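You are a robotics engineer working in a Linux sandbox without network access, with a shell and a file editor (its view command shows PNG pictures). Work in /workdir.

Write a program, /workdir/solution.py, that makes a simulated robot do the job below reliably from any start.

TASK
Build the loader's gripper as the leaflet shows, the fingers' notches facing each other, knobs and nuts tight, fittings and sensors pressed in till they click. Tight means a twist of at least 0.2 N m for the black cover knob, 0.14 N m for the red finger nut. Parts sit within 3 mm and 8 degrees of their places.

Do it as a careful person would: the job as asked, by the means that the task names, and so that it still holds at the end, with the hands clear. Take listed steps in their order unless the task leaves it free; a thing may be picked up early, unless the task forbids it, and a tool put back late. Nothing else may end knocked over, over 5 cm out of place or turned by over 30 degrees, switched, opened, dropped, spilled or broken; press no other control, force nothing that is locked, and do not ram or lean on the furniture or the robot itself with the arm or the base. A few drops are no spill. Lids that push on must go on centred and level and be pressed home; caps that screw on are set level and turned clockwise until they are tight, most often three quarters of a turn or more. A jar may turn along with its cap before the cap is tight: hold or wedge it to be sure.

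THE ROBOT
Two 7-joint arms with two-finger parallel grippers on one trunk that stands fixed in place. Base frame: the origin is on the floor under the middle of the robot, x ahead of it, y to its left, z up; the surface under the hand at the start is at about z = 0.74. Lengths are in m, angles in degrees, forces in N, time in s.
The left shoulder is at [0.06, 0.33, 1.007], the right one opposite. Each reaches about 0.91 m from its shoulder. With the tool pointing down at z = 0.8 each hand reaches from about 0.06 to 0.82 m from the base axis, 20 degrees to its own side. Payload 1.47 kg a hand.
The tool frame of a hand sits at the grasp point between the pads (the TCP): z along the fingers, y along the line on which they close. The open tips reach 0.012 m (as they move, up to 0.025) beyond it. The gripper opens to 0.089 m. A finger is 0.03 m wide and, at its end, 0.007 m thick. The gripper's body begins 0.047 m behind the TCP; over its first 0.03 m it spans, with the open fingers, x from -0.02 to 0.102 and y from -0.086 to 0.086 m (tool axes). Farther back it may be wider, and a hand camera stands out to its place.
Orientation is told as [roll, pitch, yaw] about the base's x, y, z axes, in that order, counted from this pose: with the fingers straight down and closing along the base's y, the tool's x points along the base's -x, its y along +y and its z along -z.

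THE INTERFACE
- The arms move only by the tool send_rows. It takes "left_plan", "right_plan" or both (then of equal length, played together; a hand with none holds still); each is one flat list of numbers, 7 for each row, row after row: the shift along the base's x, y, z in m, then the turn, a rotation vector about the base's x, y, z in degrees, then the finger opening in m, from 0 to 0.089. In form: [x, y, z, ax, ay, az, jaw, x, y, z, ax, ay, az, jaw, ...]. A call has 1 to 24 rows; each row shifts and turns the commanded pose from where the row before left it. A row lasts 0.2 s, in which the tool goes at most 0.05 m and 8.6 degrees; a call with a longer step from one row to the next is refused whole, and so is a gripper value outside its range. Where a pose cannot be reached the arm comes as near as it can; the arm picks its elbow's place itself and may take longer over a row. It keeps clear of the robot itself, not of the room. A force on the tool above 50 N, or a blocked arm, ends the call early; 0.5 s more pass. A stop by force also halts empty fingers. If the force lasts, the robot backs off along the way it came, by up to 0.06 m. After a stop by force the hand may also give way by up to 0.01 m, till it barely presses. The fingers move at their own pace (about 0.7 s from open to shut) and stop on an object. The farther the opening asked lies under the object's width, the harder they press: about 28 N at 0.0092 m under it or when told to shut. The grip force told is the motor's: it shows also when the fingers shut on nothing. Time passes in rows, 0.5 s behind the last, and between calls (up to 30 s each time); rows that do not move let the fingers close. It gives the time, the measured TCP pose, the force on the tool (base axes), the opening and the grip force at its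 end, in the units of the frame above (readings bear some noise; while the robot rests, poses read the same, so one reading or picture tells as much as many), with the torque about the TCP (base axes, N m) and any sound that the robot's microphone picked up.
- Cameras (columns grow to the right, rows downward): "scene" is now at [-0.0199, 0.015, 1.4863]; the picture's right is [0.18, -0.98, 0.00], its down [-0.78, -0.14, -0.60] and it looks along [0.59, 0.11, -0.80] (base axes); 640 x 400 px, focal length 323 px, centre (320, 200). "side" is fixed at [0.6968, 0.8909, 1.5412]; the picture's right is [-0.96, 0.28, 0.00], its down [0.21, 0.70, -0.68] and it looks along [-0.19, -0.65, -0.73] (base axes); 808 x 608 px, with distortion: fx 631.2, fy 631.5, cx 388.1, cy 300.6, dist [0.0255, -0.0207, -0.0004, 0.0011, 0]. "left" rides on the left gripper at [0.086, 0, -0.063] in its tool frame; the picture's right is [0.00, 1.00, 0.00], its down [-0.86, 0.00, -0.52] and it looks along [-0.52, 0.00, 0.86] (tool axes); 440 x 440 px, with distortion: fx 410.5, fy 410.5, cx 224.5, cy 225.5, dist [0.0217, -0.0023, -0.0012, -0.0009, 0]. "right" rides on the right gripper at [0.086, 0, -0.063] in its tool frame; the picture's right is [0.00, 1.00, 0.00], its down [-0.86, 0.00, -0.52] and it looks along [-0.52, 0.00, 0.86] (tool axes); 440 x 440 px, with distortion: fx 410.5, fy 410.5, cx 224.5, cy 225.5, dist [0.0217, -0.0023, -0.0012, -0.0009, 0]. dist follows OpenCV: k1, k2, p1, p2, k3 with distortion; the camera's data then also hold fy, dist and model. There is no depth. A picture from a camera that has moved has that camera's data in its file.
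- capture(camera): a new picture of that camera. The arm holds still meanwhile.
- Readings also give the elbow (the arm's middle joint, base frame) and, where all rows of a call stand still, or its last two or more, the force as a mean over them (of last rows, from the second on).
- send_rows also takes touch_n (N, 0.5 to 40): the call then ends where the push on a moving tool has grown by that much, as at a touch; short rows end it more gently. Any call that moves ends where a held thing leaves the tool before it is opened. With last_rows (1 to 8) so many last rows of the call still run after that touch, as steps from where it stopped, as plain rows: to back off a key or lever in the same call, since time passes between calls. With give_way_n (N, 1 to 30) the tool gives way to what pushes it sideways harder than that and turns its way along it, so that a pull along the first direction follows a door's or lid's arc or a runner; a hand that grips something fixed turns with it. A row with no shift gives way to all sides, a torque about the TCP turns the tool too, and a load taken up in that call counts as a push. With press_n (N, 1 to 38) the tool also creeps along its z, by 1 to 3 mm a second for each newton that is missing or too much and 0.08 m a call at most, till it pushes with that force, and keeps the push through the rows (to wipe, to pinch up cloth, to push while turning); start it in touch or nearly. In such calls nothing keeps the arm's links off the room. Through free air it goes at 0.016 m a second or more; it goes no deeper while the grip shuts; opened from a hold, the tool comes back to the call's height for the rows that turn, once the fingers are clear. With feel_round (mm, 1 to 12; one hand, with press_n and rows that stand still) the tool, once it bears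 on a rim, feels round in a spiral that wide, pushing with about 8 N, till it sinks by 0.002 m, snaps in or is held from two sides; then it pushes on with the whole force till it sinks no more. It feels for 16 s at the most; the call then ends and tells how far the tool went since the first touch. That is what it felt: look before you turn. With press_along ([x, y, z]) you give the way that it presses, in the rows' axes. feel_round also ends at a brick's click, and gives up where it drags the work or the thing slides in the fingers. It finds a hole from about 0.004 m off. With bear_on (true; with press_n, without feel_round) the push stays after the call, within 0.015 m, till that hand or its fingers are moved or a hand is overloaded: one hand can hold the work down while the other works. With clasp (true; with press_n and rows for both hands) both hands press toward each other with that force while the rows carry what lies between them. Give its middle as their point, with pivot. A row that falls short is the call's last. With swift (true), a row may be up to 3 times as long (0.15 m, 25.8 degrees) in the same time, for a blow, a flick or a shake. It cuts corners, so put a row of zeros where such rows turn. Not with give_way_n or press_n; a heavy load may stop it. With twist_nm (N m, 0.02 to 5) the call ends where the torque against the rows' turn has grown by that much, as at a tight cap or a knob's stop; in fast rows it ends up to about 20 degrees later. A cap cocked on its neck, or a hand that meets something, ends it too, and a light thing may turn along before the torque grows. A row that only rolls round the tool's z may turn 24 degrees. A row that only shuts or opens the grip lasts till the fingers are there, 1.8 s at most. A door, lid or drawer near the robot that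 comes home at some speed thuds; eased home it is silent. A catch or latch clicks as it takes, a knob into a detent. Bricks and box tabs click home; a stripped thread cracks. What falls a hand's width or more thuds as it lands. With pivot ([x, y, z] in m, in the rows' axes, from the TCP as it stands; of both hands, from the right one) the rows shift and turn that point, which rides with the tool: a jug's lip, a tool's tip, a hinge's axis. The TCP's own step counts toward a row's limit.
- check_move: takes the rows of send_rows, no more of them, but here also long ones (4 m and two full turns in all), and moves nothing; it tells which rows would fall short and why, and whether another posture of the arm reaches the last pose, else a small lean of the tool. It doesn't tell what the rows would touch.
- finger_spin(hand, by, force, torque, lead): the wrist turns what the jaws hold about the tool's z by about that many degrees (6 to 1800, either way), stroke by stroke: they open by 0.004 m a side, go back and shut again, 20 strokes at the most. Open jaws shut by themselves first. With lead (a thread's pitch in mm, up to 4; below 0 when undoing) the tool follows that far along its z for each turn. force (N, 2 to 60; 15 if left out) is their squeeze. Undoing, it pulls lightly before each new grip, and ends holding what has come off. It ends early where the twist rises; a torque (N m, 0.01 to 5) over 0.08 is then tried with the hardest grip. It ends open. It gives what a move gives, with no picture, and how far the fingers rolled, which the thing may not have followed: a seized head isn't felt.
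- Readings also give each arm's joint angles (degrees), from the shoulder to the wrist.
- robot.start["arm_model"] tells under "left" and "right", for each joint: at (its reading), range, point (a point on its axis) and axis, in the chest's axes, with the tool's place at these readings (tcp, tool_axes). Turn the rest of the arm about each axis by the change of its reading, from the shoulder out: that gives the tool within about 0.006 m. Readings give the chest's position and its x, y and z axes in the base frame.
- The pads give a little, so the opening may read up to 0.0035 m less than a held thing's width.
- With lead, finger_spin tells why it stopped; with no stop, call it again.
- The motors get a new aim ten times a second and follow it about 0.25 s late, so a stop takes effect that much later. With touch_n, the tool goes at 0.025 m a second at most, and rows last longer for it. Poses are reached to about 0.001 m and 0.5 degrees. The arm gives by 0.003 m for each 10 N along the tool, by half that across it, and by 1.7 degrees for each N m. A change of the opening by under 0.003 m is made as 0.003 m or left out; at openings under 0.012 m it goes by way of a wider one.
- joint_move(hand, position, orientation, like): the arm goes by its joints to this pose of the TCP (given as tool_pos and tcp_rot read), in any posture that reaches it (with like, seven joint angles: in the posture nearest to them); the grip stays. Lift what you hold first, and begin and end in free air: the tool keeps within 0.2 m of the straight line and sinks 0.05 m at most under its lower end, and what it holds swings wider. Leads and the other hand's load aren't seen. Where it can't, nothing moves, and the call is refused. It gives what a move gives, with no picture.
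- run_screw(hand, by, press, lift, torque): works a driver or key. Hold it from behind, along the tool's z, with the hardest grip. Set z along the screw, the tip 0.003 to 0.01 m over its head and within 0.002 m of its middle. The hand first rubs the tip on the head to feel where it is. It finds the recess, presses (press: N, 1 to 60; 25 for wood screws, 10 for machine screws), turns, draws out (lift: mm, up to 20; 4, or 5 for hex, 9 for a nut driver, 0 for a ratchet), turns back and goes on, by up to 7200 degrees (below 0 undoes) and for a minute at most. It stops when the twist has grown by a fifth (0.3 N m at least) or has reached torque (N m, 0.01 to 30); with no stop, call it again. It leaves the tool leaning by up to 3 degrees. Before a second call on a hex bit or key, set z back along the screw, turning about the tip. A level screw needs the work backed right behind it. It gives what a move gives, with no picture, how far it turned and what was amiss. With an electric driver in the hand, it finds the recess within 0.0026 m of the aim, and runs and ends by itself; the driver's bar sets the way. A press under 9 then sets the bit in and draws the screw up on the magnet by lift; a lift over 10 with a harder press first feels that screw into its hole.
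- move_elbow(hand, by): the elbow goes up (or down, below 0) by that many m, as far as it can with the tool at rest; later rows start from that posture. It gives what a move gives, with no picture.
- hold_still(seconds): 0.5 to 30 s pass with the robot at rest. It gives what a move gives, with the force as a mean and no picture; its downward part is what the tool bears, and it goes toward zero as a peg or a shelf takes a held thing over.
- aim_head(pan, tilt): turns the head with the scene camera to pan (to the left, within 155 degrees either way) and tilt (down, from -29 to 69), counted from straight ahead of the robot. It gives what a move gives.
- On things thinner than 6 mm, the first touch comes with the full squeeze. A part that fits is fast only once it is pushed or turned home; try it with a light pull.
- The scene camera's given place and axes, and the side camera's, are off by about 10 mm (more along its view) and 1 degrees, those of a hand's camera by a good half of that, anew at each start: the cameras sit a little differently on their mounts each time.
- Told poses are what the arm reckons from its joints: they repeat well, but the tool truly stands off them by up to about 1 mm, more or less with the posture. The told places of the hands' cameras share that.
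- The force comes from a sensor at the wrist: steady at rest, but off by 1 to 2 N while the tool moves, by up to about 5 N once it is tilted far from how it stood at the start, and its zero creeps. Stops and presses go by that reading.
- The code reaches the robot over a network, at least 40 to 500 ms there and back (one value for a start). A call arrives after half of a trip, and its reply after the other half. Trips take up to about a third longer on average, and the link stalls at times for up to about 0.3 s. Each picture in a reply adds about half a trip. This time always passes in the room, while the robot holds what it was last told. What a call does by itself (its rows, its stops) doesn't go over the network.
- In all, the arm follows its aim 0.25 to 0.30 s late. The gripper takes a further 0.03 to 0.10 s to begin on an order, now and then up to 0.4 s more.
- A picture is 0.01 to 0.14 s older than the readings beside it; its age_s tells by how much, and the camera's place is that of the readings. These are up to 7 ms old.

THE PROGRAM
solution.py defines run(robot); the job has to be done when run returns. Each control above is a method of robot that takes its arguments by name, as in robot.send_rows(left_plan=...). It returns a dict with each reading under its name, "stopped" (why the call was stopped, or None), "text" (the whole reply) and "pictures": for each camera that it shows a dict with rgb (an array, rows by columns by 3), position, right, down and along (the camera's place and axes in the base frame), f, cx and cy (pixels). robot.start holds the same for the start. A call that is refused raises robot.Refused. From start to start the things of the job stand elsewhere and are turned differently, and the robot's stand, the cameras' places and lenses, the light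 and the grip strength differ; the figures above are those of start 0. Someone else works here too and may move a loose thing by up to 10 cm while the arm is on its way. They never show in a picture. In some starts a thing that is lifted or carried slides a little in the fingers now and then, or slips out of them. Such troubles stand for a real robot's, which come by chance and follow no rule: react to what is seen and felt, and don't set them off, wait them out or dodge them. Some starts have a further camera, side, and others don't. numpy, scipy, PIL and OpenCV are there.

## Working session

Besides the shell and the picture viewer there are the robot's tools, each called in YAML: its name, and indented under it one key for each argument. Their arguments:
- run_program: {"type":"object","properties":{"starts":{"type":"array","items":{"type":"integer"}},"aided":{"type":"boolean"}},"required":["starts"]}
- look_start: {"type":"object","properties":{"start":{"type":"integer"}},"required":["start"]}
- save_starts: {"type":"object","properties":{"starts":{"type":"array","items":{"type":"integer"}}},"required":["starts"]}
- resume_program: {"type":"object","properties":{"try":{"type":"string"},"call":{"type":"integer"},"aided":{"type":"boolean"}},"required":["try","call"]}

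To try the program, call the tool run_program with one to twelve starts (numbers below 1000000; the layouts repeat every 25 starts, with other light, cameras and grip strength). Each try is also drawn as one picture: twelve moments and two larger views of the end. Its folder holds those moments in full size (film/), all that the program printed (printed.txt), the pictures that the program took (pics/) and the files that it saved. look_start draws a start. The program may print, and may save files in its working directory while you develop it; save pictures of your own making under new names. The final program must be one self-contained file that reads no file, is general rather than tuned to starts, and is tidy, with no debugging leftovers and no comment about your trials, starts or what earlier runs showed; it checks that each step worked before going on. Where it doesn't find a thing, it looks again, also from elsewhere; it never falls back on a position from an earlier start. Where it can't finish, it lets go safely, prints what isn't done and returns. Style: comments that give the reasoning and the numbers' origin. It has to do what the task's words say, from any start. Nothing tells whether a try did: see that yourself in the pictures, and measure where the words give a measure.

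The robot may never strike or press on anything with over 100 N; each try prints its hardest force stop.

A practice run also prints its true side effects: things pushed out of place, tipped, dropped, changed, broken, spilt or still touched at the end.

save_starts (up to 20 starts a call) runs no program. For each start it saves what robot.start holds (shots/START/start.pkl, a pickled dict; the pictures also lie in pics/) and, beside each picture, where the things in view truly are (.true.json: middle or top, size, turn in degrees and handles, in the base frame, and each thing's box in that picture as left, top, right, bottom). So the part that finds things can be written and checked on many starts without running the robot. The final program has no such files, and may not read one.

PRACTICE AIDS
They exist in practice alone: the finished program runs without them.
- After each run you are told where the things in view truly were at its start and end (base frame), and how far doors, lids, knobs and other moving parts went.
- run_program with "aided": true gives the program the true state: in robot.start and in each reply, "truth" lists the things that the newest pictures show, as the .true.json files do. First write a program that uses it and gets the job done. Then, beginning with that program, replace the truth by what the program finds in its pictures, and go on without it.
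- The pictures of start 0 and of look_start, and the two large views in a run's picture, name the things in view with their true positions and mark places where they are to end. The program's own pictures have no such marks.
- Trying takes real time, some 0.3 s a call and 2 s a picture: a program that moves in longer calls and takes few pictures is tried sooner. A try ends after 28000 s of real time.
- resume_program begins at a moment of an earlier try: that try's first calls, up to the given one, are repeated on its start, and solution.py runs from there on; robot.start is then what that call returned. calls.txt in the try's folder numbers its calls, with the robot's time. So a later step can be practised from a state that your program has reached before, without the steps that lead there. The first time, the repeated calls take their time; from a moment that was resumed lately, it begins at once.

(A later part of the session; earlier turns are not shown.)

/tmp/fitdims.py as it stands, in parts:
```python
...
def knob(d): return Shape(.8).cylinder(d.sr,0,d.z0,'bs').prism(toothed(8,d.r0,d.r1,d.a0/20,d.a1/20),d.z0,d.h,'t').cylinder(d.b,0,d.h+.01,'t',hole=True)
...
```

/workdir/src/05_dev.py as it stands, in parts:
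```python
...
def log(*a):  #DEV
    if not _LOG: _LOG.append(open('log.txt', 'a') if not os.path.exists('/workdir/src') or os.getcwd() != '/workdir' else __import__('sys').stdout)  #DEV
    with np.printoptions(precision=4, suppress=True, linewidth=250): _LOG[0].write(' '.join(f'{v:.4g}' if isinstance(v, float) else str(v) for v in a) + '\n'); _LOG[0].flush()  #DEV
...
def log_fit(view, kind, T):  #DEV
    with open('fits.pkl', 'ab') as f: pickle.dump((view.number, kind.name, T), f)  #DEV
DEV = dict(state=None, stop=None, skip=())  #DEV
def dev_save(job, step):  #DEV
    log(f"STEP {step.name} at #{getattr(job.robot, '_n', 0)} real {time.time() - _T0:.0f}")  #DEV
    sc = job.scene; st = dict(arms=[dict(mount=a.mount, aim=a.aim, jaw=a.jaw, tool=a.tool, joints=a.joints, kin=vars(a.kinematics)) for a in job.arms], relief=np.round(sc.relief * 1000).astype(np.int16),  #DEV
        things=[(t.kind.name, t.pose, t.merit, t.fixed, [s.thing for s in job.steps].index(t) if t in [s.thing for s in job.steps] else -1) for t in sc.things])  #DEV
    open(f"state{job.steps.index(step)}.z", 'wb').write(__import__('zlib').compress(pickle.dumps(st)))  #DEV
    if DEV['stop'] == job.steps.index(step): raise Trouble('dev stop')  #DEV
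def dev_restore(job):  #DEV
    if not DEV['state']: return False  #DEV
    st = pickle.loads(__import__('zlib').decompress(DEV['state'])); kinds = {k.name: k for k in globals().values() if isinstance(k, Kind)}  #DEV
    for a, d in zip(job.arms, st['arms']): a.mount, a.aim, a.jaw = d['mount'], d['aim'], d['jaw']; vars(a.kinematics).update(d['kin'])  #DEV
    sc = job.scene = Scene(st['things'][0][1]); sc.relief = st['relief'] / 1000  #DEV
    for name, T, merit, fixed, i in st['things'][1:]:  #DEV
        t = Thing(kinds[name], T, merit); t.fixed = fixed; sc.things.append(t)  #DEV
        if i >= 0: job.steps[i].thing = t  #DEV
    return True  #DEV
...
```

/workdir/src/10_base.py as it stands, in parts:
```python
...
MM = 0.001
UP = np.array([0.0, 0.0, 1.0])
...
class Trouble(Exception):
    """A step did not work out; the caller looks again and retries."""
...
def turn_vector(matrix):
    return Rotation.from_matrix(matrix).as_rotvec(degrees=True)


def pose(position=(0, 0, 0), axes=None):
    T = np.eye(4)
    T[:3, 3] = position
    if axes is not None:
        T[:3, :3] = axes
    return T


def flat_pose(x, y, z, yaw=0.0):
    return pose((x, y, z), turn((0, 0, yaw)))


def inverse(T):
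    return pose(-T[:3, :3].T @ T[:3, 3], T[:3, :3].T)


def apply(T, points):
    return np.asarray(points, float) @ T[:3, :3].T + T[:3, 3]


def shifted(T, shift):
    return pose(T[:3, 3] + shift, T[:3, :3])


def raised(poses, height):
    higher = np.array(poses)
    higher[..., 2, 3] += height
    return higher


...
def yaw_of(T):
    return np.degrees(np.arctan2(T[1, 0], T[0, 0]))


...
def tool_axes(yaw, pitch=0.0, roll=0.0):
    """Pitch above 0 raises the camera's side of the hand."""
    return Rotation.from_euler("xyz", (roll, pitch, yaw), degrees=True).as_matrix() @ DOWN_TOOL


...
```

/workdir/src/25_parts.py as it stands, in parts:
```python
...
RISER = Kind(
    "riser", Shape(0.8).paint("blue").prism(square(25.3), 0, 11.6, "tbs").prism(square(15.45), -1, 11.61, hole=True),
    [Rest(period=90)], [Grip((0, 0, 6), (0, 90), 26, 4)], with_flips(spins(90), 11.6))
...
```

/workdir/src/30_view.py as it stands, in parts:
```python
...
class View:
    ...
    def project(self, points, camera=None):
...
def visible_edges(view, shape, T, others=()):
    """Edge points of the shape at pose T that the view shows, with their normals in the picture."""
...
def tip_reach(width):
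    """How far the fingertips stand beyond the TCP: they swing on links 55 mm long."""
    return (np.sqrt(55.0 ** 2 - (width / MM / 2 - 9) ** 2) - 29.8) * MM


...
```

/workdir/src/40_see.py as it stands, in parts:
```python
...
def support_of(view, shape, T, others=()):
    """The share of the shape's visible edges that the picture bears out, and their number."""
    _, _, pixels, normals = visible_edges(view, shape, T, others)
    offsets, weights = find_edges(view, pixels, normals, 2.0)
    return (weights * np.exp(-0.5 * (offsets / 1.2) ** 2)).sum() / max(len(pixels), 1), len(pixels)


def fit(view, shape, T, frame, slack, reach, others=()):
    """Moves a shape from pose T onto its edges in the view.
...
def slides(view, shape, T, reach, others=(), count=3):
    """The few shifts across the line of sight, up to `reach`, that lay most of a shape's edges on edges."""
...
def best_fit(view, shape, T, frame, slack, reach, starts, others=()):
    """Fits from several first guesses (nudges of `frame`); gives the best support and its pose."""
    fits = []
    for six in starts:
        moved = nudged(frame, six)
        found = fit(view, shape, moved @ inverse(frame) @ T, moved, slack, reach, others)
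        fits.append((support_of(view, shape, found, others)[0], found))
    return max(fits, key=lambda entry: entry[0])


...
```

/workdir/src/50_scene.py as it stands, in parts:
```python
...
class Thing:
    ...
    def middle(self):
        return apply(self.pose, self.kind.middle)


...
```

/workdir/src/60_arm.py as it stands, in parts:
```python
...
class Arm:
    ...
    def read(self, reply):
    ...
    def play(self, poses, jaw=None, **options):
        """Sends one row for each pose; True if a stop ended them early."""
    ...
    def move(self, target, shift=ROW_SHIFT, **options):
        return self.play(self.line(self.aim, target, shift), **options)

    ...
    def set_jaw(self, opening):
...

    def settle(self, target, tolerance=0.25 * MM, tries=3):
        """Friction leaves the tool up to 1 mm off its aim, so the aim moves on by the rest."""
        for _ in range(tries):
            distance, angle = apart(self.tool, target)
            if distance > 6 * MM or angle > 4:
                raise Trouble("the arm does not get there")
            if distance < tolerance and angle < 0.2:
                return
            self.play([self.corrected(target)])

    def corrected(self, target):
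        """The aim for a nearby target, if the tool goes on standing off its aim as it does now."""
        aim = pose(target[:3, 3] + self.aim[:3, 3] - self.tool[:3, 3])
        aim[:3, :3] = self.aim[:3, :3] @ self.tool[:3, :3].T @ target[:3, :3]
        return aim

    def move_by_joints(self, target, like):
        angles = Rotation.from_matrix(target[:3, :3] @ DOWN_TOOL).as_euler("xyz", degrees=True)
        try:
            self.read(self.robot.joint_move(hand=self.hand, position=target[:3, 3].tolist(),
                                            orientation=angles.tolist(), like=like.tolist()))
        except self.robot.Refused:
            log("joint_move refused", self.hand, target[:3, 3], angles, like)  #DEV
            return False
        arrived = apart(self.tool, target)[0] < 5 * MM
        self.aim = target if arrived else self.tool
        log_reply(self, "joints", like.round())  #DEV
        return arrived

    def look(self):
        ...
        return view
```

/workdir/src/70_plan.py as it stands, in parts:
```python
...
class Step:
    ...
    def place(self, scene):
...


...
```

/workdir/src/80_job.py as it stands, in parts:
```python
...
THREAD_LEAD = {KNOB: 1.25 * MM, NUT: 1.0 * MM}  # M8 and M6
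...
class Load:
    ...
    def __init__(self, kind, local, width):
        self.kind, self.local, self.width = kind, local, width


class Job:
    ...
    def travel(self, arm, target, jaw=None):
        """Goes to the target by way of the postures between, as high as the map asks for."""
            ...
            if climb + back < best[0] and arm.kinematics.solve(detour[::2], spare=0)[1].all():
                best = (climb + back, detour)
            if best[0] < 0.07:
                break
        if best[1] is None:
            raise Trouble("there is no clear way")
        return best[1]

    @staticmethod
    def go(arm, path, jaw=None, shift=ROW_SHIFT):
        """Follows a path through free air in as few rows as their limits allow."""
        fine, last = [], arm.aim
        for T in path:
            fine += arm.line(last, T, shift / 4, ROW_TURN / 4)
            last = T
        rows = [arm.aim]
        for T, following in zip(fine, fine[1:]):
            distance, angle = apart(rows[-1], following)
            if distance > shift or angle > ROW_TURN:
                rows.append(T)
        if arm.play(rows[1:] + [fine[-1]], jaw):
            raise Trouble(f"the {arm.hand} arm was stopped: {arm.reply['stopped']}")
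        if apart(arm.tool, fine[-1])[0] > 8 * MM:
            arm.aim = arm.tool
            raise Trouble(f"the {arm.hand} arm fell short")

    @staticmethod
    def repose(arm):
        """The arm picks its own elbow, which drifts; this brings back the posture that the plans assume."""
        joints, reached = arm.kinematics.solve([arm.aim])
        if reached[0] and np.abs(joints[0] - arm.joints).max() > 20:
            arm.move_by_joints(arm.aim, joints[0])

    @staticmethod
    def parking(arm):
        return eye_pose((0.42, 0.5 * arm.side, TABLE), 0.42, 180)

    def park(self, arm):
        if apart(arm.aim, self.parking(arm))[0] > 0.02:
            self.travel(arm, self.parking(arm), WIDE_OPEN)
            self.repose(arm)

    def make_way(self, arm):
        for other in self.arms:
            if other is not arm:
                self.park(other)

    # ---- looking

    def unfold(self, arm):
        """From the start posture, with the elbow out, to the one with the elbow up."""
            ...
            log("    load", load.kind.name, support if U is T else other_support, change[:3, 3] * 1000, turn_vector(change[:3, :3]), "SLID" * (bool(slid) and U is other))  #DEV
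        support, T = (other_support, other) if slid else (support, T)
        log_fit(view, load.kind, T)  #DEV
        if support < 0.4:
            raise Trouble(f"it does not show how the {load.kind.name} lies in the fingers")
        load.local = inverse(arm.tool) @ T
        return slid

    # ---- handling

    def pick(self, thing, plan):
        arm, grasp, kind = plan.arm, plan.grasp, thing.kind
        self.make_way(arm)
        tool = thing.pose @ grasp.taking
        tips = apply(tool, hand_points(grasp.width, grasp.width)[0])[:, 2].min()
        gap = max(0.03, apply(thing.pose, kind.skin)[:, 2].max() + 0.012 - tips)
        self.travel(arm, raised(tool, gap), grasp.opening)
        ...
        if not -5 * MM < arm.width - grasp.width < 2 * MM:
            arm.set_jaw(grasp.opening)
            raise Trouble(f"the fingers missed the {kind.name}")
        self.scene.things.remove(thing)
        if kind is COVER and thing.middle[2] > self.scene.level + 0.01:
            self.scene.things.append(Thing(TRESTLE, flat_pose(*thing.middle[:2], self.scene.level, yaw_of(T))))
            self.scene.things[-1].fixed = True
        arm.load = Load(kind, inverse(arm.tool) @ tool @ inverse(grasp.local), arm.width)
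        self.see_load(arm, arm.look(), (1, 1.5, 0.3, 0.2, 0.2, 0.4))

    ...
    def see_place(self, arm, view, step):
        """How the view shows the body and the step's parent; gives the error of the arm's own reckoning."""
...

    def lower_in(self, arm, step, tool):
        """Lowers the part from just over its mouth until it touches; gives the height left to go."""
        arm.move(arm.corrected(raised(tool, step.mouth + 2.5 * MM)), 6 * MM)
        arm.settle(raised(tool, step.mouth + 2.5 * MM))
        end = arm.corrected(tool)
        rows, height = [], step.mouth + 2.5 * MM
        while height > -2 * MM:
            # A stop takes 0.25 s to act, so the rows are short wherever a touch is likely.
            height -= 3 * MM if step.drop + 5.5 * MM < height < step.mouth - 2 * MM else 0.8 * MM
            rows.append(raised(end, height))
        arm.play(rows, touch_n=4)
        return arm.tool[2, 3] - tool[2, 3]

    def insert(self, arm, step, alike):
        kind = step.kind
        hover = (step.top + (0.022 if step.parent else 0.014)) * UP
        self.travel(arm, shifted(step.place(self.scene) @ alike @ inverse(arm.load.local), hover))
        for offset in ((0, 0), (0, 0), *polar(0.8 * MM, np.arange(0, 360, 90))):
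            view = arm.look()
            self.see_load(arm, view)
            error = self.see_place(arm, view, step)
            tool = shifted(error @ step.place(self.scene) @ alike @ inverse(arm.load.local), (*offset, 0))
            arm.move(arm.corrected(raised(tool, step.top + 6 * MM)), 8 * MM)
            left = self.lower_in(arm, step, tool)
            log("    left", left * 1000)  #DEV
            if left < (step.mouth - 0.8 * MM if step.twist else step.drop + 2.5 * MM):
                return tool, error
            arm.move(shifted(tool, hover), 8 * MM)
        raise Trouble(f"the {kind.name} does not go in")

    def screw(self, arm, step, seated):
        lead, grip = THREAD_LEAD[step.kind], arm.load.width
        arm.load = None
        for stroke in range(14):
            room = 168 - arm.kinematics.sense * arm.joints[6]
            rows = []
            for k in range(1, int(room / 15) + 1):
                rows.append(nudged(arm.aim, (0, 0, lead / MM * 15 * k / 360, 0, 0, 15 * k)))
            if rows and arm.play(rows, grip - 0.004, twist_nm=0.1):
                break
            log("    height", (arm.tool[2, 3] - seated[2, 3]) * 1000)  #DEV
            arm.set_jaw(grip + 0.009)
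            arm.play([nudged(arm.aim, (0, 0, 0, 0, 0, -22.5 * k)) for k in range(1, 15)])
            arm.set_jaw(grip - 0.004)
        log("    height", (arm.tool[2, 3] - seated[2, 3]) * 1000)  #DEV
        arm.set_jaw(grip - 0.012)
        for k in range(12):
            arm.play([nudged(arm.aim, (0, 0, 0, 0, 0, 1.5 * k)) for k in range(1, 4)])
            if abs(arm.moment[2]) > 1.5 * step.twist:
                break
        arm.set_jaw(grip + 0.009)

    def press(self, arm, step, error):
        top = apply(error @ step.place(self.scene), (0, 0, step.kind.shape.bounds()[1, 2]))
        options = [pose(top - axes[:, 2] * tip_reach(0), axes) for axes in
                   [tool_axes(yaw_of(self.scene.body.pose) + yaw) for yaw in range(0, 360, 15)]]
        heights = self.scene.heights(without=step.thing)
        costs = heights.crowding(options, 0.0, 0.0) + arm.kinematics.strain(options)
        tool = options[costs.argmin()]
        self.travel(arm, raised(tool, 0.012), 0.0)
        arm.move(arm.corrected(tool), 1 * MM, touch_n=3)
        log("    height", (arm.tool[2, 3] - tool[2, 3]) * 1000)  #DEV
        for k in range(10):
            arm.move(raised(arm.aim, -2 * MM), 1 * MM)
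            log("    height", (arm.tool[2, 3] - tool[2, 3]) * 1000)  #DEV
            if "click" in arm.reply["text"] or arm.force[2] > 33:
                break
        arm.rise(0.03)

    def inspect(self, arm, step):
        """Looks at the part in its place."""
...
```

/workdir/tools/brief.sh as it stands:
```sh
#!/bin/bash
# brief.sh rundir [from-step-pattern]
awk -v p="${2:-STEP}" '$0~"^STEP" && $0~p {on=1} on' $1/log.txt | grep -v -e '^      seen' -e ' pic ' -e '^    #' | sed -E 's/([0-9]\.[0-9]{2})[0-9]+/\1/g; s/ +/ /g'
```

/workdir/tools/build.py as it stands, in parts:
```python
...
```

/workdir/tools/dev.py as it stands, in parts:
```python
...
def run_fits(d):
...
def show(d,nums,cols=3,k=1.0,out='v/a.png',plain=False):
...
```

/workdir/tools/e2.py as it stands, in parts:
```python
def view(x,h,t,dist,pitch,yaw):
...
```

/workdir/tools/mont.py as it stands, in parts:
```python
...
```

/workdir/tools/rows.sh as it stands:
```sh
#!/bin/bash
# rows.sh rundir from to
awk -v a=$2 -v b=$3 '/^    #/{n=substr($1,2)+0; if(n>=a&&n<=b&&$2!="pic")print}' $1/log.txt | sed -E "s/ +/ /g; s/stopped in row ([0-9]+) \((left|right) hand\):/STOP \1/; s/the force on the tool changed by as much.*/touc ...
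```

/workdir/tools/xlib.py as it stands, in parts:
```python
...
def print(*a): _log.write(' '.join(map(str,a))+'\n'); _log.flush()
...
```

```bash
cd /workdir && python3 - <<'EOF'
p='src/80_job.py'; s=open(p).read()
a=s.index('    def screw(self'); b=s.index('    def press(self')
s=s[:a]+'''    def screw(self, arm, step, seated):
        """Runs a knob or nut down its stud, stroke by stroke, and tightens it."""
        load, arm.load = arm.load, None
        grip, lead = step.kind.grips[0], THREAD_LEAD[step.kind]
        # Across the pads the part is centred, whatever the camera says.
        axis = apply(arm.tool, load.local[:3, 3] * (1, 0, 1))
        axis[2] = (seated @ load.local)[2, 3] + grip.middle[2] - grip.depth + tip_reach(grip.width)
        height = arm.tool[2, 3] - seated[2, 3]

        def clockwise(start, angles):
            return [flat_pose(*axis, -angle) @ pose(-axis) @ start for angle in angles]

        def room():
            return 168 - arm.kinematics.sense * arm.joints[6]

        def regrip():
            """Back by seven lobes of the knob. A twisting call feeds on by itself, so the aim is lost."""
            arm.set_jaw(load.width + 9 * MM)
            arm.aim = arm.tool
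            upright = pose(axis + max(height, 0) * UP, tool_axes(yaw_of(arm.tool) + 180))
            arm.move(upright)
            arm.play(clockwise(upright, -22.5 * np.arange(1, 2 * int((335 - room()) / 45) + 1)))
            arm.set_jaw(load.width - 4 * MM)

        for stroke in range(16):
            before = arm.joints[6]
            pace = 15 if stroke else 8  # the first grip may be askew, and only a pure roll may go fast
            met = arm.play(clockwise(arm.aim, np.arange(pace, room(), pace)), twist_nm=0.08)
            height -= lead * abs(arm.joints[6] - before) / 360
            log("    height", height * 1000)  #DEV
            if met:
                if room() < 70:
                    regrip()
                arm.set_jaw(load.width - 12 * MM)
                for _ in range(15):
                    arm.play(clockwise(arm.aim, (2, 4)))
                    if abs(arm.moment[2]) > 2.5 * step.twist:
                        arm.set_jaw(load.width + 9 * MM)
                        return
            regrip()
        raise Trouble(f"the {step.name} does not get tight")

'''+s[b:]
a=s.index('    @staticmethod\n    def see_load('); b=s.index('    # ---- handling')
s=s[:a]+'''    @staticmethod
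    def see_load(arm, view):
        """Measures how the part lies in the fingers; True if it has slid since the last look.

        Flat pads leave it three ways to slide: along their two sides, and by turning between
        them. One camera misjudges distance by a millimetre or two, but by the same in each
        look; so the first look, at which the part still lies on the mat, notes that bias.
        """
        load, shape = arm.load, arm.load.kind.shape
        pads, known = arm.tool @ pose((0, 0, tip_reach(load.width) - 6 * MM)), arm.tool @ load.local
        starts = [np.zeros(6)]
        if load.bias is None:
            known = fit(view, shape, known, pads, (1, 1.5, 0.3, 0.2, 0.2, 0.4), 2.5 * MM)
        else:
            starts += [(*(shift @ pads[:3, :3] / MM * (1, 0, 1)), 0, 0, 0) for shift in slides(view, shape, known, 0.01)]
            starts += [(0, 0, z, 0, pitch, 0) for z in (0, 4) for pitch in (-8, 8)]
        support, free = best_fit(view, shape, known, pads, (4, 0.5, 4, 0.2, 4, 0.2), 2 * MM, starts)
        if support < 0.4:
            log("    load", support); log_fit(view, load.kind, free)  #DEV
            raise Trouble(f"it does not show how the {load.kind.name} lies in the fingers")
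        if load.bias is None:
            load.bias = inverse(free) @ known
        T = free @ load.bias
        points = visible_edges(view, shape, known)[1]
        moved = np.linalg.norm(view.project(apply(T, points)) - view.project(apply(known, points)), axis=1)
        slid = moved.mean() > 2.5  # pixels; they are 0.3 mm here
        change = inverse(pads) @ T @ inverse(known) @ pads  #DEV
        log("    load", load.kind.name, support, moved.mean(), change[:3, 3] * 1000, turn_vector(change[:3, :3]), "SLID" * bool(slid))  #DEV
        if not slid:
            T = fit(view, shape, known, pads, (0.2, 0.3, 0.2, 0.1, 0.1, 0.1), 1 * MM)
        log_fit(view, load.kind, T)  #DEV
        load.local = inverse(arm.tool) @ T
        return slid

'''+s[b:]
s=s.replace('self.see_load(arm, arm.look(), (1, 1.5, 0.3, 0.2, 0.2, 0.4))','self.see_load(arm, arm.look())')
s=s.replace('''        self.kind, self.local, self.width = kind, local, width
''','''        self.kind, self.local, self.width = kind, local, width
        self.bias = None
''')
open(p,'w').write(s)
p='src/40_see.py'; s=open(p).read()
s=s.replace('''        fits.append((support_of(view, shape, found, others)[0], found))
    return max(fits, key=lambda entry: entry[0])''','''        fits.append((support_of(view, shape, found, others)[0], found))
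    best = max(support for support, _ in fits)
    return next(entry for entry in fits if entry[0] > best - 0.02)  # among equals, the earlier guess''')
open(p,'w').write(s)
EOF
python3 tools/build.py --state runs/011_start1/state4.z --stop 12
```

```text
1785 lines
```

resume_program:
  try: "011_start1"
  call: 146

```text
start 1: the program ran to its end; ended at 674 s after 270 calls; force stops 0; side effects: lg knob0 is still touched; lg knob1 is still touched; picture: runs/013_start1/film.png
truly, at the start (base frame, m): brass pinion middle [0.691, -0.054, 0.754], turned 49.0 degrees; slotted cover middle [0.705, 0.227, 0.757], turned -81.0 degrees; rack slide middle [0.435, 0.022, 0.767], turned 13.0 degrees; blue riser block middle [0.776, -0.085, 0.746], turned 70.0 degrees; notched finger middle [0.767, -0.144, 0.747], turned 21.0 degrees; rack slide middle [0.532, 0.254, 0.767], turned -54.0 degrees; blue riser block middle [0.498, -0.064, 0.746], turned 48.0 degrees; notched finger middle [0.564, -0.327, 0.747], turned -159.0 degrees; black cover knob middle [0.391, 0.14, 0.748], turned -133.0 degrees; red finger nut middle [0.442, -0.119, 0.748], turned 84.0 degrees; brass air fitting middle [0.541, -0.244, 0.748], turned -142.0 degrees; orange jaw sensor middle [0.447, -0.292, 0.748], turned 55.0 degrees; black cover knob middle [0.692, 0.07, 0.748], turned 96.0 degrees; red finger nut middle [0.699, -0.118, 0.748], turned 154.0 degrees; brass air fitting middle [0.638, -0.306, 0.748], turned 31.0 degrees; orange jaw sensor middle [0.494, -0.12, 0.748], turned 162.0 degrees
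truly, at the end (base frame, m): brass pinion middle [0.62, -0.05, 0.79], turned 48.0 degrees; slotted cover middle [0.62, -0.05, 0.791], turned -90.0 degrees; rack slide middle [0.62, -0.065, 0.803], turned -90.0 degrees; blue riser block middle [0.776, -0.085, 0.746], turned 70.0 degrees; notched finger middle [0.767, -0.144, 0.747], turned 21.0 degrees; rack slide middle [0.62, -0.034, 0.803], turned 89.0 degrees; blue riser block middle [0.498, -0.064, 0.746], turned 48.0 degrees; notched finger middle [0.564, -0.327, 0.747], turned -159.0 degrees; black cover knob middle [0.62, 0.048, 0.802], turned 171.0 degrees; red finger nut middle [0.442, -0.119, 0.748], turned 84.0 degrees; brass air fitting middle [0.541, -0.244, 0.748], turned -142.0 degrees; orange jaw sensor middle [0.447, -0.292, 0.748], turned 55.0 degrees; black cover knob middle [0.619, 0.051, 0.818], turned 54.0 degrees; red finger nut middle [0.699, -0.118, 0.748], turned 154.0 degrees; brass air fitting middle [0.638, -0.306, 0.748], turned 31.0 degrees; orange jaw sensor middle [0.494, -0.12, 0.748], turned 162.0 degrees
a part is still in the hand
```

```bash
cd /workdir && tools/brief.sh runs/013_start1 | tr '\n' ';' | cut -c1-1500; echo; grep -E '^    #' runs/013_start1/log.txt | grep -v pic | awk '{n=substr($1,2)+0; if(n>20 && n<260){for(i=1;i<=NF;i++){if($i=="Mz")m=$(i+1); if($i=="w")w=$(i+1)}; printf "%s:%s%s ", n, m, ($0~/stopped/?"!":"")}}' | cut -c1-1500; echo;  tools/rows.sh runs/013_start1 21 30
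```

```text
STEP left knob at #1 real 1; plan right True 0.06 0 [0.61 0.04 0.79 ] 0.04; pregrasp knob 0.84 [0.60 0.16 0. ] 0.32; load knob 0.87 9.58e-14 [-0. 0. 0.] [ 0. -0. 0.] ; load knob 0.80 1.63 [-0.46 0.07 0.83] [ 0.01 -0.21 -0.00] ; error [-0.08 -0.18 0.14] [ 0.01 0.02 -0.02] (np.float64(0.78), 342); left 7.46; height 6.86; height 5.90; height 5.02; height 4.15; height 3.28; height 2.41; height 1.54; height 0.67; height 0.50; height 0.50; height 0.43; height 0.42; height 0.42; height 0.42; height 0.41; height 0.41;TROUBLE left knob the left knob does not get tight;TROUBLE left knob the right arm was stopped: stopped in row 2 (right hand): the held thing left the tool; the commanded pose is now the measured one; plan left True 0.76 8.53e-07 [0.61 0.04 0.79 ] 0.03; pregrasp knob 0.64 [-0.25 -0.82 0. ] 0.03; load knob 0.69 3.56e-13 [0. 0. 0.] [ 0. -0. 0.] ; load knob 0.76 4.98 [ 2.45 0.01 -0.65] [ 0.00 -1.09 -0.00] SLID; error [-0.19 -0.23 -0.15 ] [ 0.00 -0.03 -0.03] (np.float64(0.75), 214); left 12.75; load knob 0.76 15.45 [-1.12 -0.71 -4.69 ] [-0.00 -1.87 0.02 ] SLID; error [ 0.14 0.30 -0.02] [ 0.00 -0.03 -0.04] (np.float64(0.73), 222); left 17.48; load knob 0.75 5.45 [ 1.84 0.34 -0.06] [ 0.01 -0.80 0.02] SLID; error [ 0.04 -0.16 -0.03] [ 0.00 -0.04 -0.03] (np.float64(0.76), 202); left 17.59; load knob 0.76 3.33 [ 0.74 0.04 -1.90] [ 0.00 -0.33 0.01] SLID; error [-0.01 0.15 -0.04] [ 0.00 -0.03 -0.02] (np.float64(0.75), 204);TROUBLE left knob the arm does not get there;

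21:0.03! 22:0.03 23:0 24:0 25:0 26:0.01 27:0.02 28:0 29:0 30:0 31:0 32:0.02 33:0 34:0.01 35:0.01 36:-0.01 37:0.04 38:0 39:0.01 40:-0.01 41:-0.01 42:0.03 43:0 44:0 45:0 46:0 47:-0.02 48:0.01 49:0.01 50:0.01 51:0.03 52:-0.01 53:0 54:0 55:0 56:-0.03 57:-0.02 58:0 59:0 60:0.02 61:0 62:-0.04! 63:0 64:0.1 65:0.06 66:0.15 67:0.28 68:0.22 69:0.3 70:0.3 71:0.26 72:0.23 73:0.23 74:0.38 75:0.37 76:0.27 77:0.23 78:0.23 79:0.01 80:0 81:0 82:-0.03 83:-0.16! 84:-0.05 85:0.23 86:0.28 87:0.33 88:0.23 89:0.2 90:0.21 91:0.32 92:0.35 93:0.33 94:0.3 95:0.23 96:0.19 97:0.23 98:0.37 99:0.25 100:0.01 101:0.01 102:0 103:-0.01 104:-0.09! 105:-0.04 106:0.34 107:0.25 108:0.2 109:0.16 110:0.26 111:0.32 112:0.27 113:0.27 114:0.17 115:0.26 116:0.27 117:0.35 118:0.27 119:0.25 120:0.18 121:0 122:0 123:0 124:0.02 125:-0.13! 126:0.02 127:0.25 128:0.29 129:0.31 130:0.24 131:0.24 132:0.23 133:0.3 134:0.37 135:0.26 136:0.28 137:0.15 138:0.2 139:0.32 140:0.34 141:0.3 142:0 143:0 144:0 145:0.05 146:-0.14! 147:0.02 148:0.2 149:0.25 150:0.31 151:0.34 152:0.3 153:0.26 154:0.2 155:0.17 156:0.2 157:0.3 158:0.28 159:0.25 160:0.23 161:0.25 162:0.35 163:0 164:0 165:0.01 166:0.02 167:-0.07! 168:0.13 169:0.35 170:0.25 171:0.24 172:0.19 173:0.17 174:0.32 175:0.28 176:0.24 177:0.22 178:0.23 179:0.28 180:0.37 181:0.32 182:0.26 183:0.16 184:0 185:0 186:0.01 187:0.01 188:-0.12! 189:0.02 190:0.21 191:0.27 192:0.31 193:0.3 194:0.22 195:0.19 196:0.31 197:0.36 198:0.36 199:0.28 200:0.21 201:0.19 202:0.17 203:0.29 204:0.22 205:0.01 20

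 #21 t=311.6 r 15 {'touch_n': 4} [619.7 48.1 831.3] [-0.5, -0.2, -127.0] e [0.7 -0. 10.1] F [0.1 0. 0.3] Mz 0.03 w 0.0269 j7=-20 STOP 8 touch
 #22 t=317.0 r 23 {'twist_nm': 0.08} [619.3 48.4 830.3] [-0.6, -0.5, 48.8] e [0.9 1.1 -1. ] F [6.6 5.1 -3.1] Mz 0.03 w 0.0269 j7=152 
 #23 t=318.6 r 1 [619.4 48.3 830.2] [-0.5, -0.5, 48.6] e [1. 1. -1.1] F [0.4 0.4 0.1] Mz 0 w 0.0355 j7=152 
 #24 t=319.6 r 1 [618.1 47.1 831.5] [0.0, 0.0, 48.6] e [-1. -0.6 1. ] F [0.5 0.1 -0.4] Mz 0 w 0.0355 j7=152 
 #25 t=323.2 r 14 [617.2 47. 831.1] [0.2, 0.4, 4.0] e [-1.9 -0.7 0.6] F [0.2 0.2 -0.2] Mz 0 w 0.0355 j7=-141 
 #26 t=324.5 r 1 [617.4 48.2 831.6] [0.2, 0.4, 3.8] e [-1.7 0.5 1.1] F [0.9 2.6 0. ] Mz 0.01 w 0.0269 j7=-141 
 #27 t=330.6 r 20 {'twist_nm': 0.08} [618.9 46.9 830.5] [-0.1, 0.0, 63.7] e [-0.2 -0.8 0. ] F [3.3 3.5 -0.2] Mz 0.02 w 0.0269 j7=138 
 #28 t=332.2 r 1 [618.9 46.9 830.4] [0.0, 0.1, 63.7] e [-0.2 -0.8 -0.1] F [0.4 0.3 -0.2] Mz 0 w 0.036 j7=138 
 #29 t=333.3 r 1 [617.6 47.8 830.6] [0.0, 0.1, 63.7] e [-1.5 0.1 1.1] F [0.3 0.2 0.1] Mz 0 w 0.036 j7=138 
 #30 t=336.5 r 12 [618.3 47.5 830.7] [0.1, 0.1, -26.2] e [-0.8 -0.2 1.2] F [0.5 -0.1 -0.6] Mz 0 w 0.036 j7=-113 
```

```bash
cd /workdir && python3 - <<'EOF'
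p='src/80_job.py'; s=open(p).read()
s=s.replace('''            """Back by seven lobes of the knob. A twisting call feeds on by itself, so the aim is lost."""
            arm.set_jaw(load.width + 9 * MM)
            arm.aim = arm.tool
''','''            """Back by whole lobes of the knob, and toward where the stud pulled the hand."""
            axis[:2] += np.clip(0.1 * arm.force[:2], -1, 1) * MM
            arm.set_jaw(load.width + 9 * MM)
            arm.aim = raised(arm.aim, (arm.tool - arm.aim)[2, 3])  # rolling rows follow the thread by themselves
''')
s=s.replace('''                for _ in range(15):
                    arm.play(clockwise(arm.aim, (2, 4)))
                    if abs(arm.moment[2]) > 2.5 * step.twist:
                        arm.set_jaw(load.width + 9 * MM)
                        return
''','''                twists = []
                while len(twists) < 12 and max(twists, default=0) < 1.5 * step.twist:
                    arm.play(clockwise(arm.aim, (2, 4)))
                    twists.append(arm.moment[2])
                log("    twists", twists)  #DEV
                if max(twists) > 1.2 * step.twist:
                    arm.set_jaw(load.width + 9 * MM)
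                    return
''')
s=s.replace('''        axis = apply(arm.tool, load.local[:3, 3] * (1, 0, 1))''','''        axis = apply(arm.tool, load.local[:3, 3] * (abs(load.local[0, 3]) > 1.5 * MM, 0, 1))''')
open(p,'w').write(s)
EOF
python3 tools/build.py --state runs/011_start1/state4.z
```

```text
1788 lines
```

resume_program:
  try: "011_start1"
  call: 146

```text
start 1: the program ran to its end; ended at 693 s after 214 calls; force stops 0; side effects: lg riser1 is still touched; picture: runs/014_start1/film.png
truly, at the start (base frame, m): brass pinion middle [0.691, -0.054, 0.754], turned 49.0 degrees; slotted cover middle [0.705, 0.227, 0.757], turned -81.0 degrees; rack slide middle [0.435, 0.022, 0.767], turned 13.0 degrees; blue riser block middle [0.776, -0.085, 0.746], turned 70.0 degrees; notched finger middle [0.767, -0.144, 0.747], turned 21.0 degrees; rack slide middle [0.532, 0.254, 0.767], turned -54.0 degrees; blue riser block middle [0.498, -0.064, 0.746], turned 48.0 degrees; notched finger middle [0.564, -0.327, 0.747], turned -159.0 degrees; black cover knob middle [0.391, 0.14, 0.748], turned -133.0 degrees; red finger nut middle [0.442, -0.119, 0.748], turned 84.0 degrees; brass air fitting middle [0.541, -0.244, 0.748], turned -142.0 degrees; orange jaw sensor middle [0.447, -0.292, 0.748], turned 55.0 degrees; black cover knob middle [0.692, 0.07, 0.748], turned 96.0 degrees; red finger nut middle [0.699, -0.118, 0.748], turned 154.0 degrees; brass air fitting middle [0.638, -0.306, 0.748], turned 31.0 degrees; orange jaw sensor middle [0.494, -0.12, 0.748], turned 162.0 degrees
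truly, at the end (base frame, m): brass pinion middle [0.62, -0.05, 0.79], turned 48.0 degrees; slotted cover middle [0.62, -0.05, 0.791], turned -90.0 degrees; rack slide middle [0.62, -0.065, 0.803], turned -90.0 degrees; blue riser block middle [0.776, -0.085, 0.746], turned 70.0 degrees; notched finger middle [0.767, -0.144, 0.747], turned 21.0 degrees; rack slide middle [0.62, -0.034, 0.803], turned 89.0 degrees; blue riser block middle [0.62, 0.001, 0.86], turned -1.0 degrees; notched finger middle [0.564, -0.327, 0.747], turned -159.0 degrees; black cover knob middle [0.62, 0.048, 0.802], turned -175.0 degrees; red finger nut middle [0.442, -0.119, 0.748], turned 84.0 degrees; brass air fitting middle [0.541, -0.244, 0.748], turned -142.0 degrees; orange jaw sensor middle [0.447, -0.292, 0.748], turned 55.0 degrees; black cover knob middle [0.62, -0.148, 0.802], turned 36.0 degrees; red finger nut middle [0.699, -0.118, 0.748], turned 154.0 degrees; brass air fitting middle [0.638, -0.306, 0.748], turned 31.0 degrees; orange jaw sensor middle [0.494, -0.12, 0.748], turned 162.0 degrees
a part is still in the hand
```

```bash
cd /workdir && tools/brief.sh runs/014_start1 | grep -v height | sed 's/np.float64//g' | tr '\n' ';' | cut -c1-3000; echo; python3 - <<'EOF'
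exec(open('/workdir/tools/dev.py').read())
F=run_fits('runs/014_start1')
ns=[n for n,v in F.items() if any(k is RISER for k,T in v)]
print(ns); show('runs/014_start1',[ns[2],ns[-1]],2,1.5)
EOF
```

```text
STEP left knob at #1 real 1; plan right True 0.06 0 [0.61 0.04 0.79 ] 0.04; pregrasp knob 0.84 [1.27 0.09 0. ] -0.05; load knob 0.88 1.80e-13 [ 0. 0. -0.] [-0. 0. 0.] ; load knob 0.80 0.66 [-0.24 0.05 0.35] [ 0.01 -0.34 0.00] ; error [-0.05 -0.34 0.18] [ 0.01 0.03 -0.03] ((0.77), 345); left 7.30; twists [(0.15), (0.24), (0.2), (0.21), (0.29), (0.29), (0.23), (0.23), (0.24), (0.35)]; error [-0.19 -0.25 -0.01] [ 0.01 -0.01 0.00] ((0.82), 488); sits left knob ((0.77), 169) [ 0.44 -0.08 -0.34] [ 0.16 -0.57 -18.21];STEP right knob at #76 real 148; plan left False 0.77 8.53e-07 [0.44 0.01 0.74] 0.03; pregrasp knob 0.67 [ 0.58 -1.00 0. ] 0.18; load knob 0.72 3.85e-13 [0. 0. 0.] [ 0. -0. 0.] ; plan right True 0.05 0 [ 0.62 -0.14 0.79 ] 0.04; pregrasp knob 0.85 [ 0.82 -0.18 0. ] -0.15; load knob 0.84 2.36e-13 [0. 0. 0.] [ 0. 0. -0.] ; load knob 0.78 0.86 [-0.60 0.14 0.33] [ 0.01 -0.15 0.01] ; error [-0.48 -0.34 -0.16] [0.02 0.08 0.04] ((0.84), 204); left 7.85; twists [(0.13), (0.19), (0.18), (0.29), (0.38)]; error [-0.73 -0.16 -0.01] [0.02 0.01 0.03] ((0.86), 290); sits right knob ((0.75), 169) [ 0.36 -0.33 -0.01] [ -0.65 -1.07 -16.63];STEP left riser at #158 real 301; plan left True 0.60 0 [0.62 0.00 0.79] 0.03; pregrasp riser 0.78 [-0.36 -0.94 0. ] -0.02; load riser 0.75 2.76e-13 [0. 0. 0.] [-0. 0. 0.] ; load riser 0.86 2.28 [ 0.59 -0.65 -0.63] [-0.01 0.62 0.01] ; error [ 0.19 -0.26 -0.10] [-0.06 -0.03 -0.01] ((0.88), 264); rack [-0.98 -0.31 0. ] ((0.82), 168); left 23.62; load riser 0.87 1.31 [ 0.35 -0.31 -0.62] [-0.00 0.56 0.01] ; error [ 0.28 0.00 -0.15 ] [-0.06 -0.03 -0.01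 ] ((0.87), 269); rack [-0.21 -0.00 0. ] ((0.80), 169); left 23.4; load riser 0.87 2.48 [ 1.14 0.26 -0.23] [0.00 0.74 0.00] ; error [ 0.01 -0.28 -0.12] [-0.07 -0.03 -0.00] ((0.89), 265); rack [ 0.01 -0.02 -0. ] ((0.81), 169); left 23.63; load riser 0.85 0.94 [ 0.41 0.17 -0.63] [0.00 0.65 0.01] ; error [ 0.07 -0.13 -0.21] [-0.06 -0.03 -0.01] ((0.87), 266); rack [ 0.00 -0.01 0. ] ((0.81), 169); left 23.13; load riser 0.84 2.14 [ 0.36 0.37 -0.97] [-0.00 0.63 0.01] ; error [-0.01 -0.07 0.04] [-0.05 -0.02 -0.01 ] ((0.88), 267); rack [0.10 0.01 0. ] ((0.82), 169); left 22.93; load riser 0.87 1.13 [ 0.64 -0.28 -0.40] [-0.00 0.69 0.00] ; error [ 0.10 -0.00 -0.13] [-0.06 -0.02 -0.02] ((0.88), 263); rack [-0.10 -0.03 0. ] ((0.80), 169); left 24.52;TROUBLE left riser the riser does not go in;

[164, 168, 171, 179, 187, 195, 203, 208]
```

View /workdir/v/a.png

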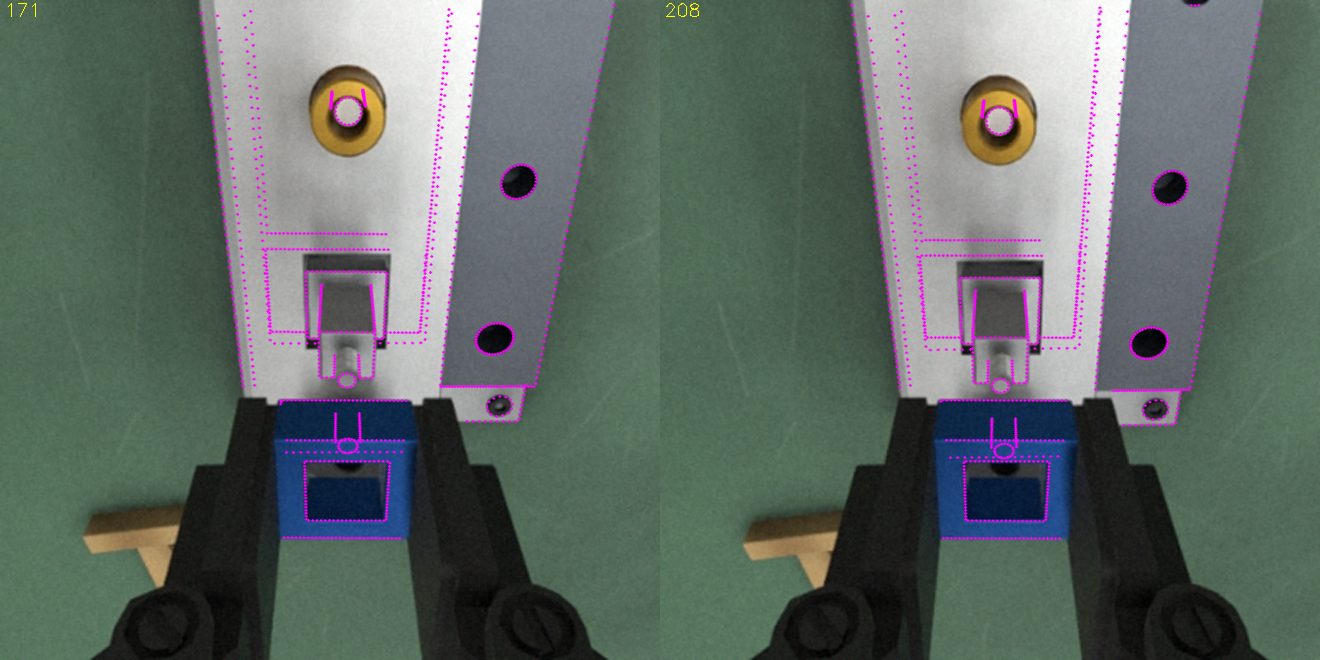

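```bash
cd /workdir && tools/rows.sh runs/014_start1 169 186 170
```

```text
 #169 t=628.9 l 1 [497.6 -64.7 777.3] [-0.3, 0.2, 138.5] e [-0.7 0.6 -1.1] F [0.1 -0.6 -0.1] Mz -0.02 w 0.0259 j7=-8 
 #170 t=631.4 l 8 [621.3 4. 879.2] [-0.5, 0.0, 89.2] e [0.1 0.4 -0.5] F [0.4 -0.7 -0.4] Mz 0 w 0.0259 j7=-64 
 #172 t=633.2 l 2 [620.8 2.1 863.3] [0.0, 0.1, 88.8] e [-0.2 0.1 -0.8] F [0. -0.7 0.1] Mz -0.02 w 0.0259 j7=-65 
 #173 t=634.6 l 3 [621. 2.6 849.7] [-0.6, 0.5, 89.3] e [-0.3 0.3 -0.7] F [0.8 -0.5 0.2] Mz -0.01 w 0.0259 j7=-64 
 #174 t=635.6 l 1 [620.9 2.5 850. ] [-0.1, 0.5, 89.2] e [-0.5 0.4 -0.2] F [0.7 -0.4 0.1] Mz -0.02 w 0.0259 j7=-65 
 #175 t=636.6 l 1 [621.1 2.6 849.8] [-0.6, 0.5, 88.7] e [-0.5 0.6 -0. ] F [0.5 -0.4 -0.1] Mz -0.01 w 0.0259 j7=-65 
 #176 t=637.7 l 1 [621.4 2.7 849.8] [-0.1, 0.0, 89.3] e [-0.2 0.9 0.2] F [0.4 -0.6 -0.3] Mz -0.01 w 0.0259 j7=-64 
 #177 t=640.0 l 21 {'touch_n': 4} [621.2 2.2 845.7] [-0.6, 0.4, 89.2] e [-0. 0.7 26.3] F [0. -0.1 0.2] Mz -0.02 w 0.0259 j7=-64 STOP 8 touch
 #178 t=641.8 l 5 [621. 1.4 880.1] [-0.2, 0.6, 89.2] e [-0.1 -1. 0.5] F [0.3 -0.5 -0.3] Mz -0.02 w 0.0259 j7=-64 
 #180 t=643.9 l 3 [621.3 2.7 863.1] [-0.2, 0.1, 88.7] e [0.4 -0.6 0.2] F [0.1 -0.4 0.2] Mz -0.01 w 0.0259 j7=-64 
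 #181 t=645.3 l 3 [620.3 2.8 849.7] [-0.7, 0.5, 89.2] e [-0.2 -0.2 0.5] F [0.3 -0.4 -0.2] Mz -0.02 w 0.0259 j7=-64 
 #182 t=646.3 l 1 [620.4 2.1 849.3] [-0.2, 0.5, 88.7] e [-0.6 -0.4 0.4] F [0.2 -0.7 -0.2] Mz -0.01 w 0.0259 j7=-65 
 #183 t=647.4 l 1 [621.3 1.9 849.8] [-0.2, 0.0, 89.2] e [-0.2 -0.9 0.8] F [0.6 -0.3 -0.2] Mz -0.01 w 0.0259 j7=-64 
 #184 t=648.3 l 1 [620.7 2.7 848.6] [-0.2, 0.5, 89.3] e [-0.3 -0.5 0. ] F [0.6 -0.6 0.1] Mz -0.03 w 0.0259 j7=-64 
 #185 t=650.8 l 21 {'touch_n': 4} [620.9 2.9 845.3] [-0.2, 0.5, 88.7] e [-0.3 0.1 25.9] F [-0.2 -0.1 0.2] Mz -0.01 w 0.0259 j7=-65 STOP 9 touch
 #186 t=652.6 l 5 [620.7 1.7 879.4] [-0.7, 0.4, 88.7] e [-0.1 -0.6 0. ] F [0. -0.3 -0.3] Mz -0.01 w 0.0259 j7=-64 
```

```bash
cd /workdir && python3 - <<'EOF'
p='src/80_job.py'; s=open(p).read()
a=s.index('    def lower_in(self'); b=s.index('    def screw(self')
s=s[:a]+'''    def lower_in(self, arm, step, tool):
        """Lowers the part from just over its mouth; True if it gets as deep as it should."""
        arm.move(raised(tool, step.mouth + 3 * MM), 5 * MM)
        end = arm.corrected(tool)
        rows, height = [], step.mouth + 3 * MM
        while height > -2 * MM:
            # A stop takes 0.25 s to act, so the rows are short wherever a touch is likely.
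            height -= 3 * MM if step.drop + 5.5 * MM < height < step.mouth - 4 * MM else 0.8 * MM
            rows.append(raised(end, height))
        arm.play(rows, touch_n=4)
        enough = step.mouth - 0.8 * MM if step.twist else step.drop + 2.5 * MM
        log("    left", (arm.tool - tool)[:3, 3] * 1000)  #DEV
        if arm.tool[2, 3] - tool[2, 3] > enough:
            arm.play([arm.aim] * 3, press_n=9, feel_round=3, press_along=[0, 0, -1])
            log(arm.reply["text"][-500:])  #DEV
            log("    felt", (arm.tool - tool)[:3, 3] * 1000)  #DEV
            arm.play([arm.aim])  #DEV
            arm.aim = arm.tool
        return arm.tool[2, 3] - tool[2, 3] < enough

    def insert(self, arm, step, alike):
        kind = step.kind
        hover = step.top + (0.022 if step.parent else 0.014)
        self.travel(arm, raised(step.place(self.scene) @ alike @ inverse(arm.load.local), hover))
        for _ in range(3):
            view = arm.look()
            self.see_load(arm, view)
            error = self.see_place(arm, view, step)
            tool = error @ step.place(self.scene) @ alike @ inverse(arm.load.local)
            arm.move(raised(tool, step.top + 8 * MM), 8 * MM)
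            if self.lower_in(arm, step, tool):
                return tool, error
            arm.move(raised(tool, hover), 8 * MM)
        raise Trouble(f"the {kind.name} does not go in")

'''+s[b:]
open(p,'w').write(s)
p='src/60_arm.py'; s=open(p).read()
a=s.index('    def settle(self'); b=s.index('    def move_by_joints')
s=s[:a]+'''    def corrected(self, target):
        """Friction leaves the tool up to 1 mm off its aim; this is the aim that makes up for it."""
        return shifted(target, (self.aim - self.tool)[:3, 3] * (1, 1, 0))

'''+s[b:]
open(p,'w').write(s)
EOF
python3 tools/build.py --state runs/014_start1/state6.z; sed -n '300,306p' runs/014_start1/calls.txt; head -3 runs/014_start1/calls.txt
```

```text
1781 lines
300 606.1 s send_rows
301 607.3 s send_rows
302 608.9 s send_rows
303 609.1 s capture
304 613.2 s send_rows
305 614.6 s joint_move
306 618.8 s send_rows
1 2.9 s joint_move
2 6.0 s joint_move
3 6.3 s capture
```

```bash
cd /workdir && python3 - <<'EOF'
p='src/05_dev.py'; s=open(p).read()
s=s.replace('''    log(f"STEP {step.name} at #{getattr(job.robot, '_n', 0)} real {time.time() - _T0:.0f}")  #DEV
    sc = job.scene; st = dict(''','''    call = DEV.get('offset', 0) + getattr(job.robot, '_n', 1) - 1; log(f"STEP {job.steps.index(step)} {step.name} at #{getattr(job.robot, '_n', 0)} call {call} real {time.time() - _T0:.0f}")  #DEV
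    sc = job.scene; st = dict(call=call, ''')
s=s.replace('''    for a, d in zip(job.arms, st['arms'])''','''    DEV['offset'] = st.get('call', 303)  #DEV
    for a, d in zip(job.arms, st['arms'])''')
open(p,'w').write(s)
EOF
python3 tools/build.py --state runs/014_start1/state6.z
```

```text
1782 lines
```

resume_program:
  try: "014_start1"
  call: 303

```text
start 1: the program ran to its end; ended at 1349 s after 374 calls; force stops 0; side effects: none; picture: runs/015_start1/film.png
truly, at the start (base frame, m): brass pinion middle [0.691, -0.054, 0.754], turned 49.0 degrees; slotted cover middle [0.705, 0.227, 0.757], turned -81.0 degrees; rack slide middle [0.435, 0.022, 0.767], turned 13.0 degrees; blue riser block middle [0.776, -0.085, 0.746], turned 70.0 degrees; notched finger middle [0.767, -0.144, 0.747], turned 21.0 degrees; rack slide middle [0.532, 0.254, 0.767], turned -54.0 degrees; blue riser block middle [0.498, -0.064, 0.746], turned 48.0 degrees; notched finger middle [0.564, -0.327, 0.747], turned -159.0 degrees; black cover knob middle [0.391, 0.14, 0.748], turned -133.0 degrees; red finger nut middle [0.442, -0.119, 0.748], turned 84.0 degrees; brass air fitting middle [0.541, -0.244, 0.748], turned -142.0 degrees; orange jaw sensor middle [0.447, -0.292, 0.748], turned 55.0 degrees; black cover knob middle [0.692, 0.07, 0.748], turned 96.0 degrees; red finger nut middle [0.699, -0.118, 0.748], turned 154.0 degrees; brass air fitting middle [0.638, -0.306, 0.748], turned 31.0 degrees; orange jaw sensor middle [0.494, -0.12, 0.748], turned 162.0 degrees
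truly, at the end (base frame, m): brass pinion middle [0.62, -0.05, 0.79], turned 50.0 degrees; slotted cover middle [0.62, -0.05, 0.791], turned -90.0 degrees; blue riser block middle [0.62, -0.101, 0.801], turned 90.0 degrees; notched finger middle [0.62, -0.009, 0.814], turned 90.0 degrees; notched finger middle [0.62, -0.089, 0.814], turned -90.0 degrees; black cover knob middle [0.62, 0.048, 0.802], turned -175.0 degrees; red finger nut middle [0.62, -0.101, 0.83], turned 76.0 degrees; brass air fitting middle [0.57, -0.024, 0.774], turned 91.0 degrees; orange jaw sensor middle [0.57, -0.13, 0.78], turned 139.0 degrees; black cover knob middle [0.62, -0.148, 0.802], turned 36.0 degrees; red finger nut middle [0.62, 0.003, 0.83], turned -110.0 degrees; brass air fitting middle [0.57, -0.076, 0.774], turned 92.0 degrees; orange jaw sensor middle [0.57, 0.03, 0.78], turned 179.0 degrees
```

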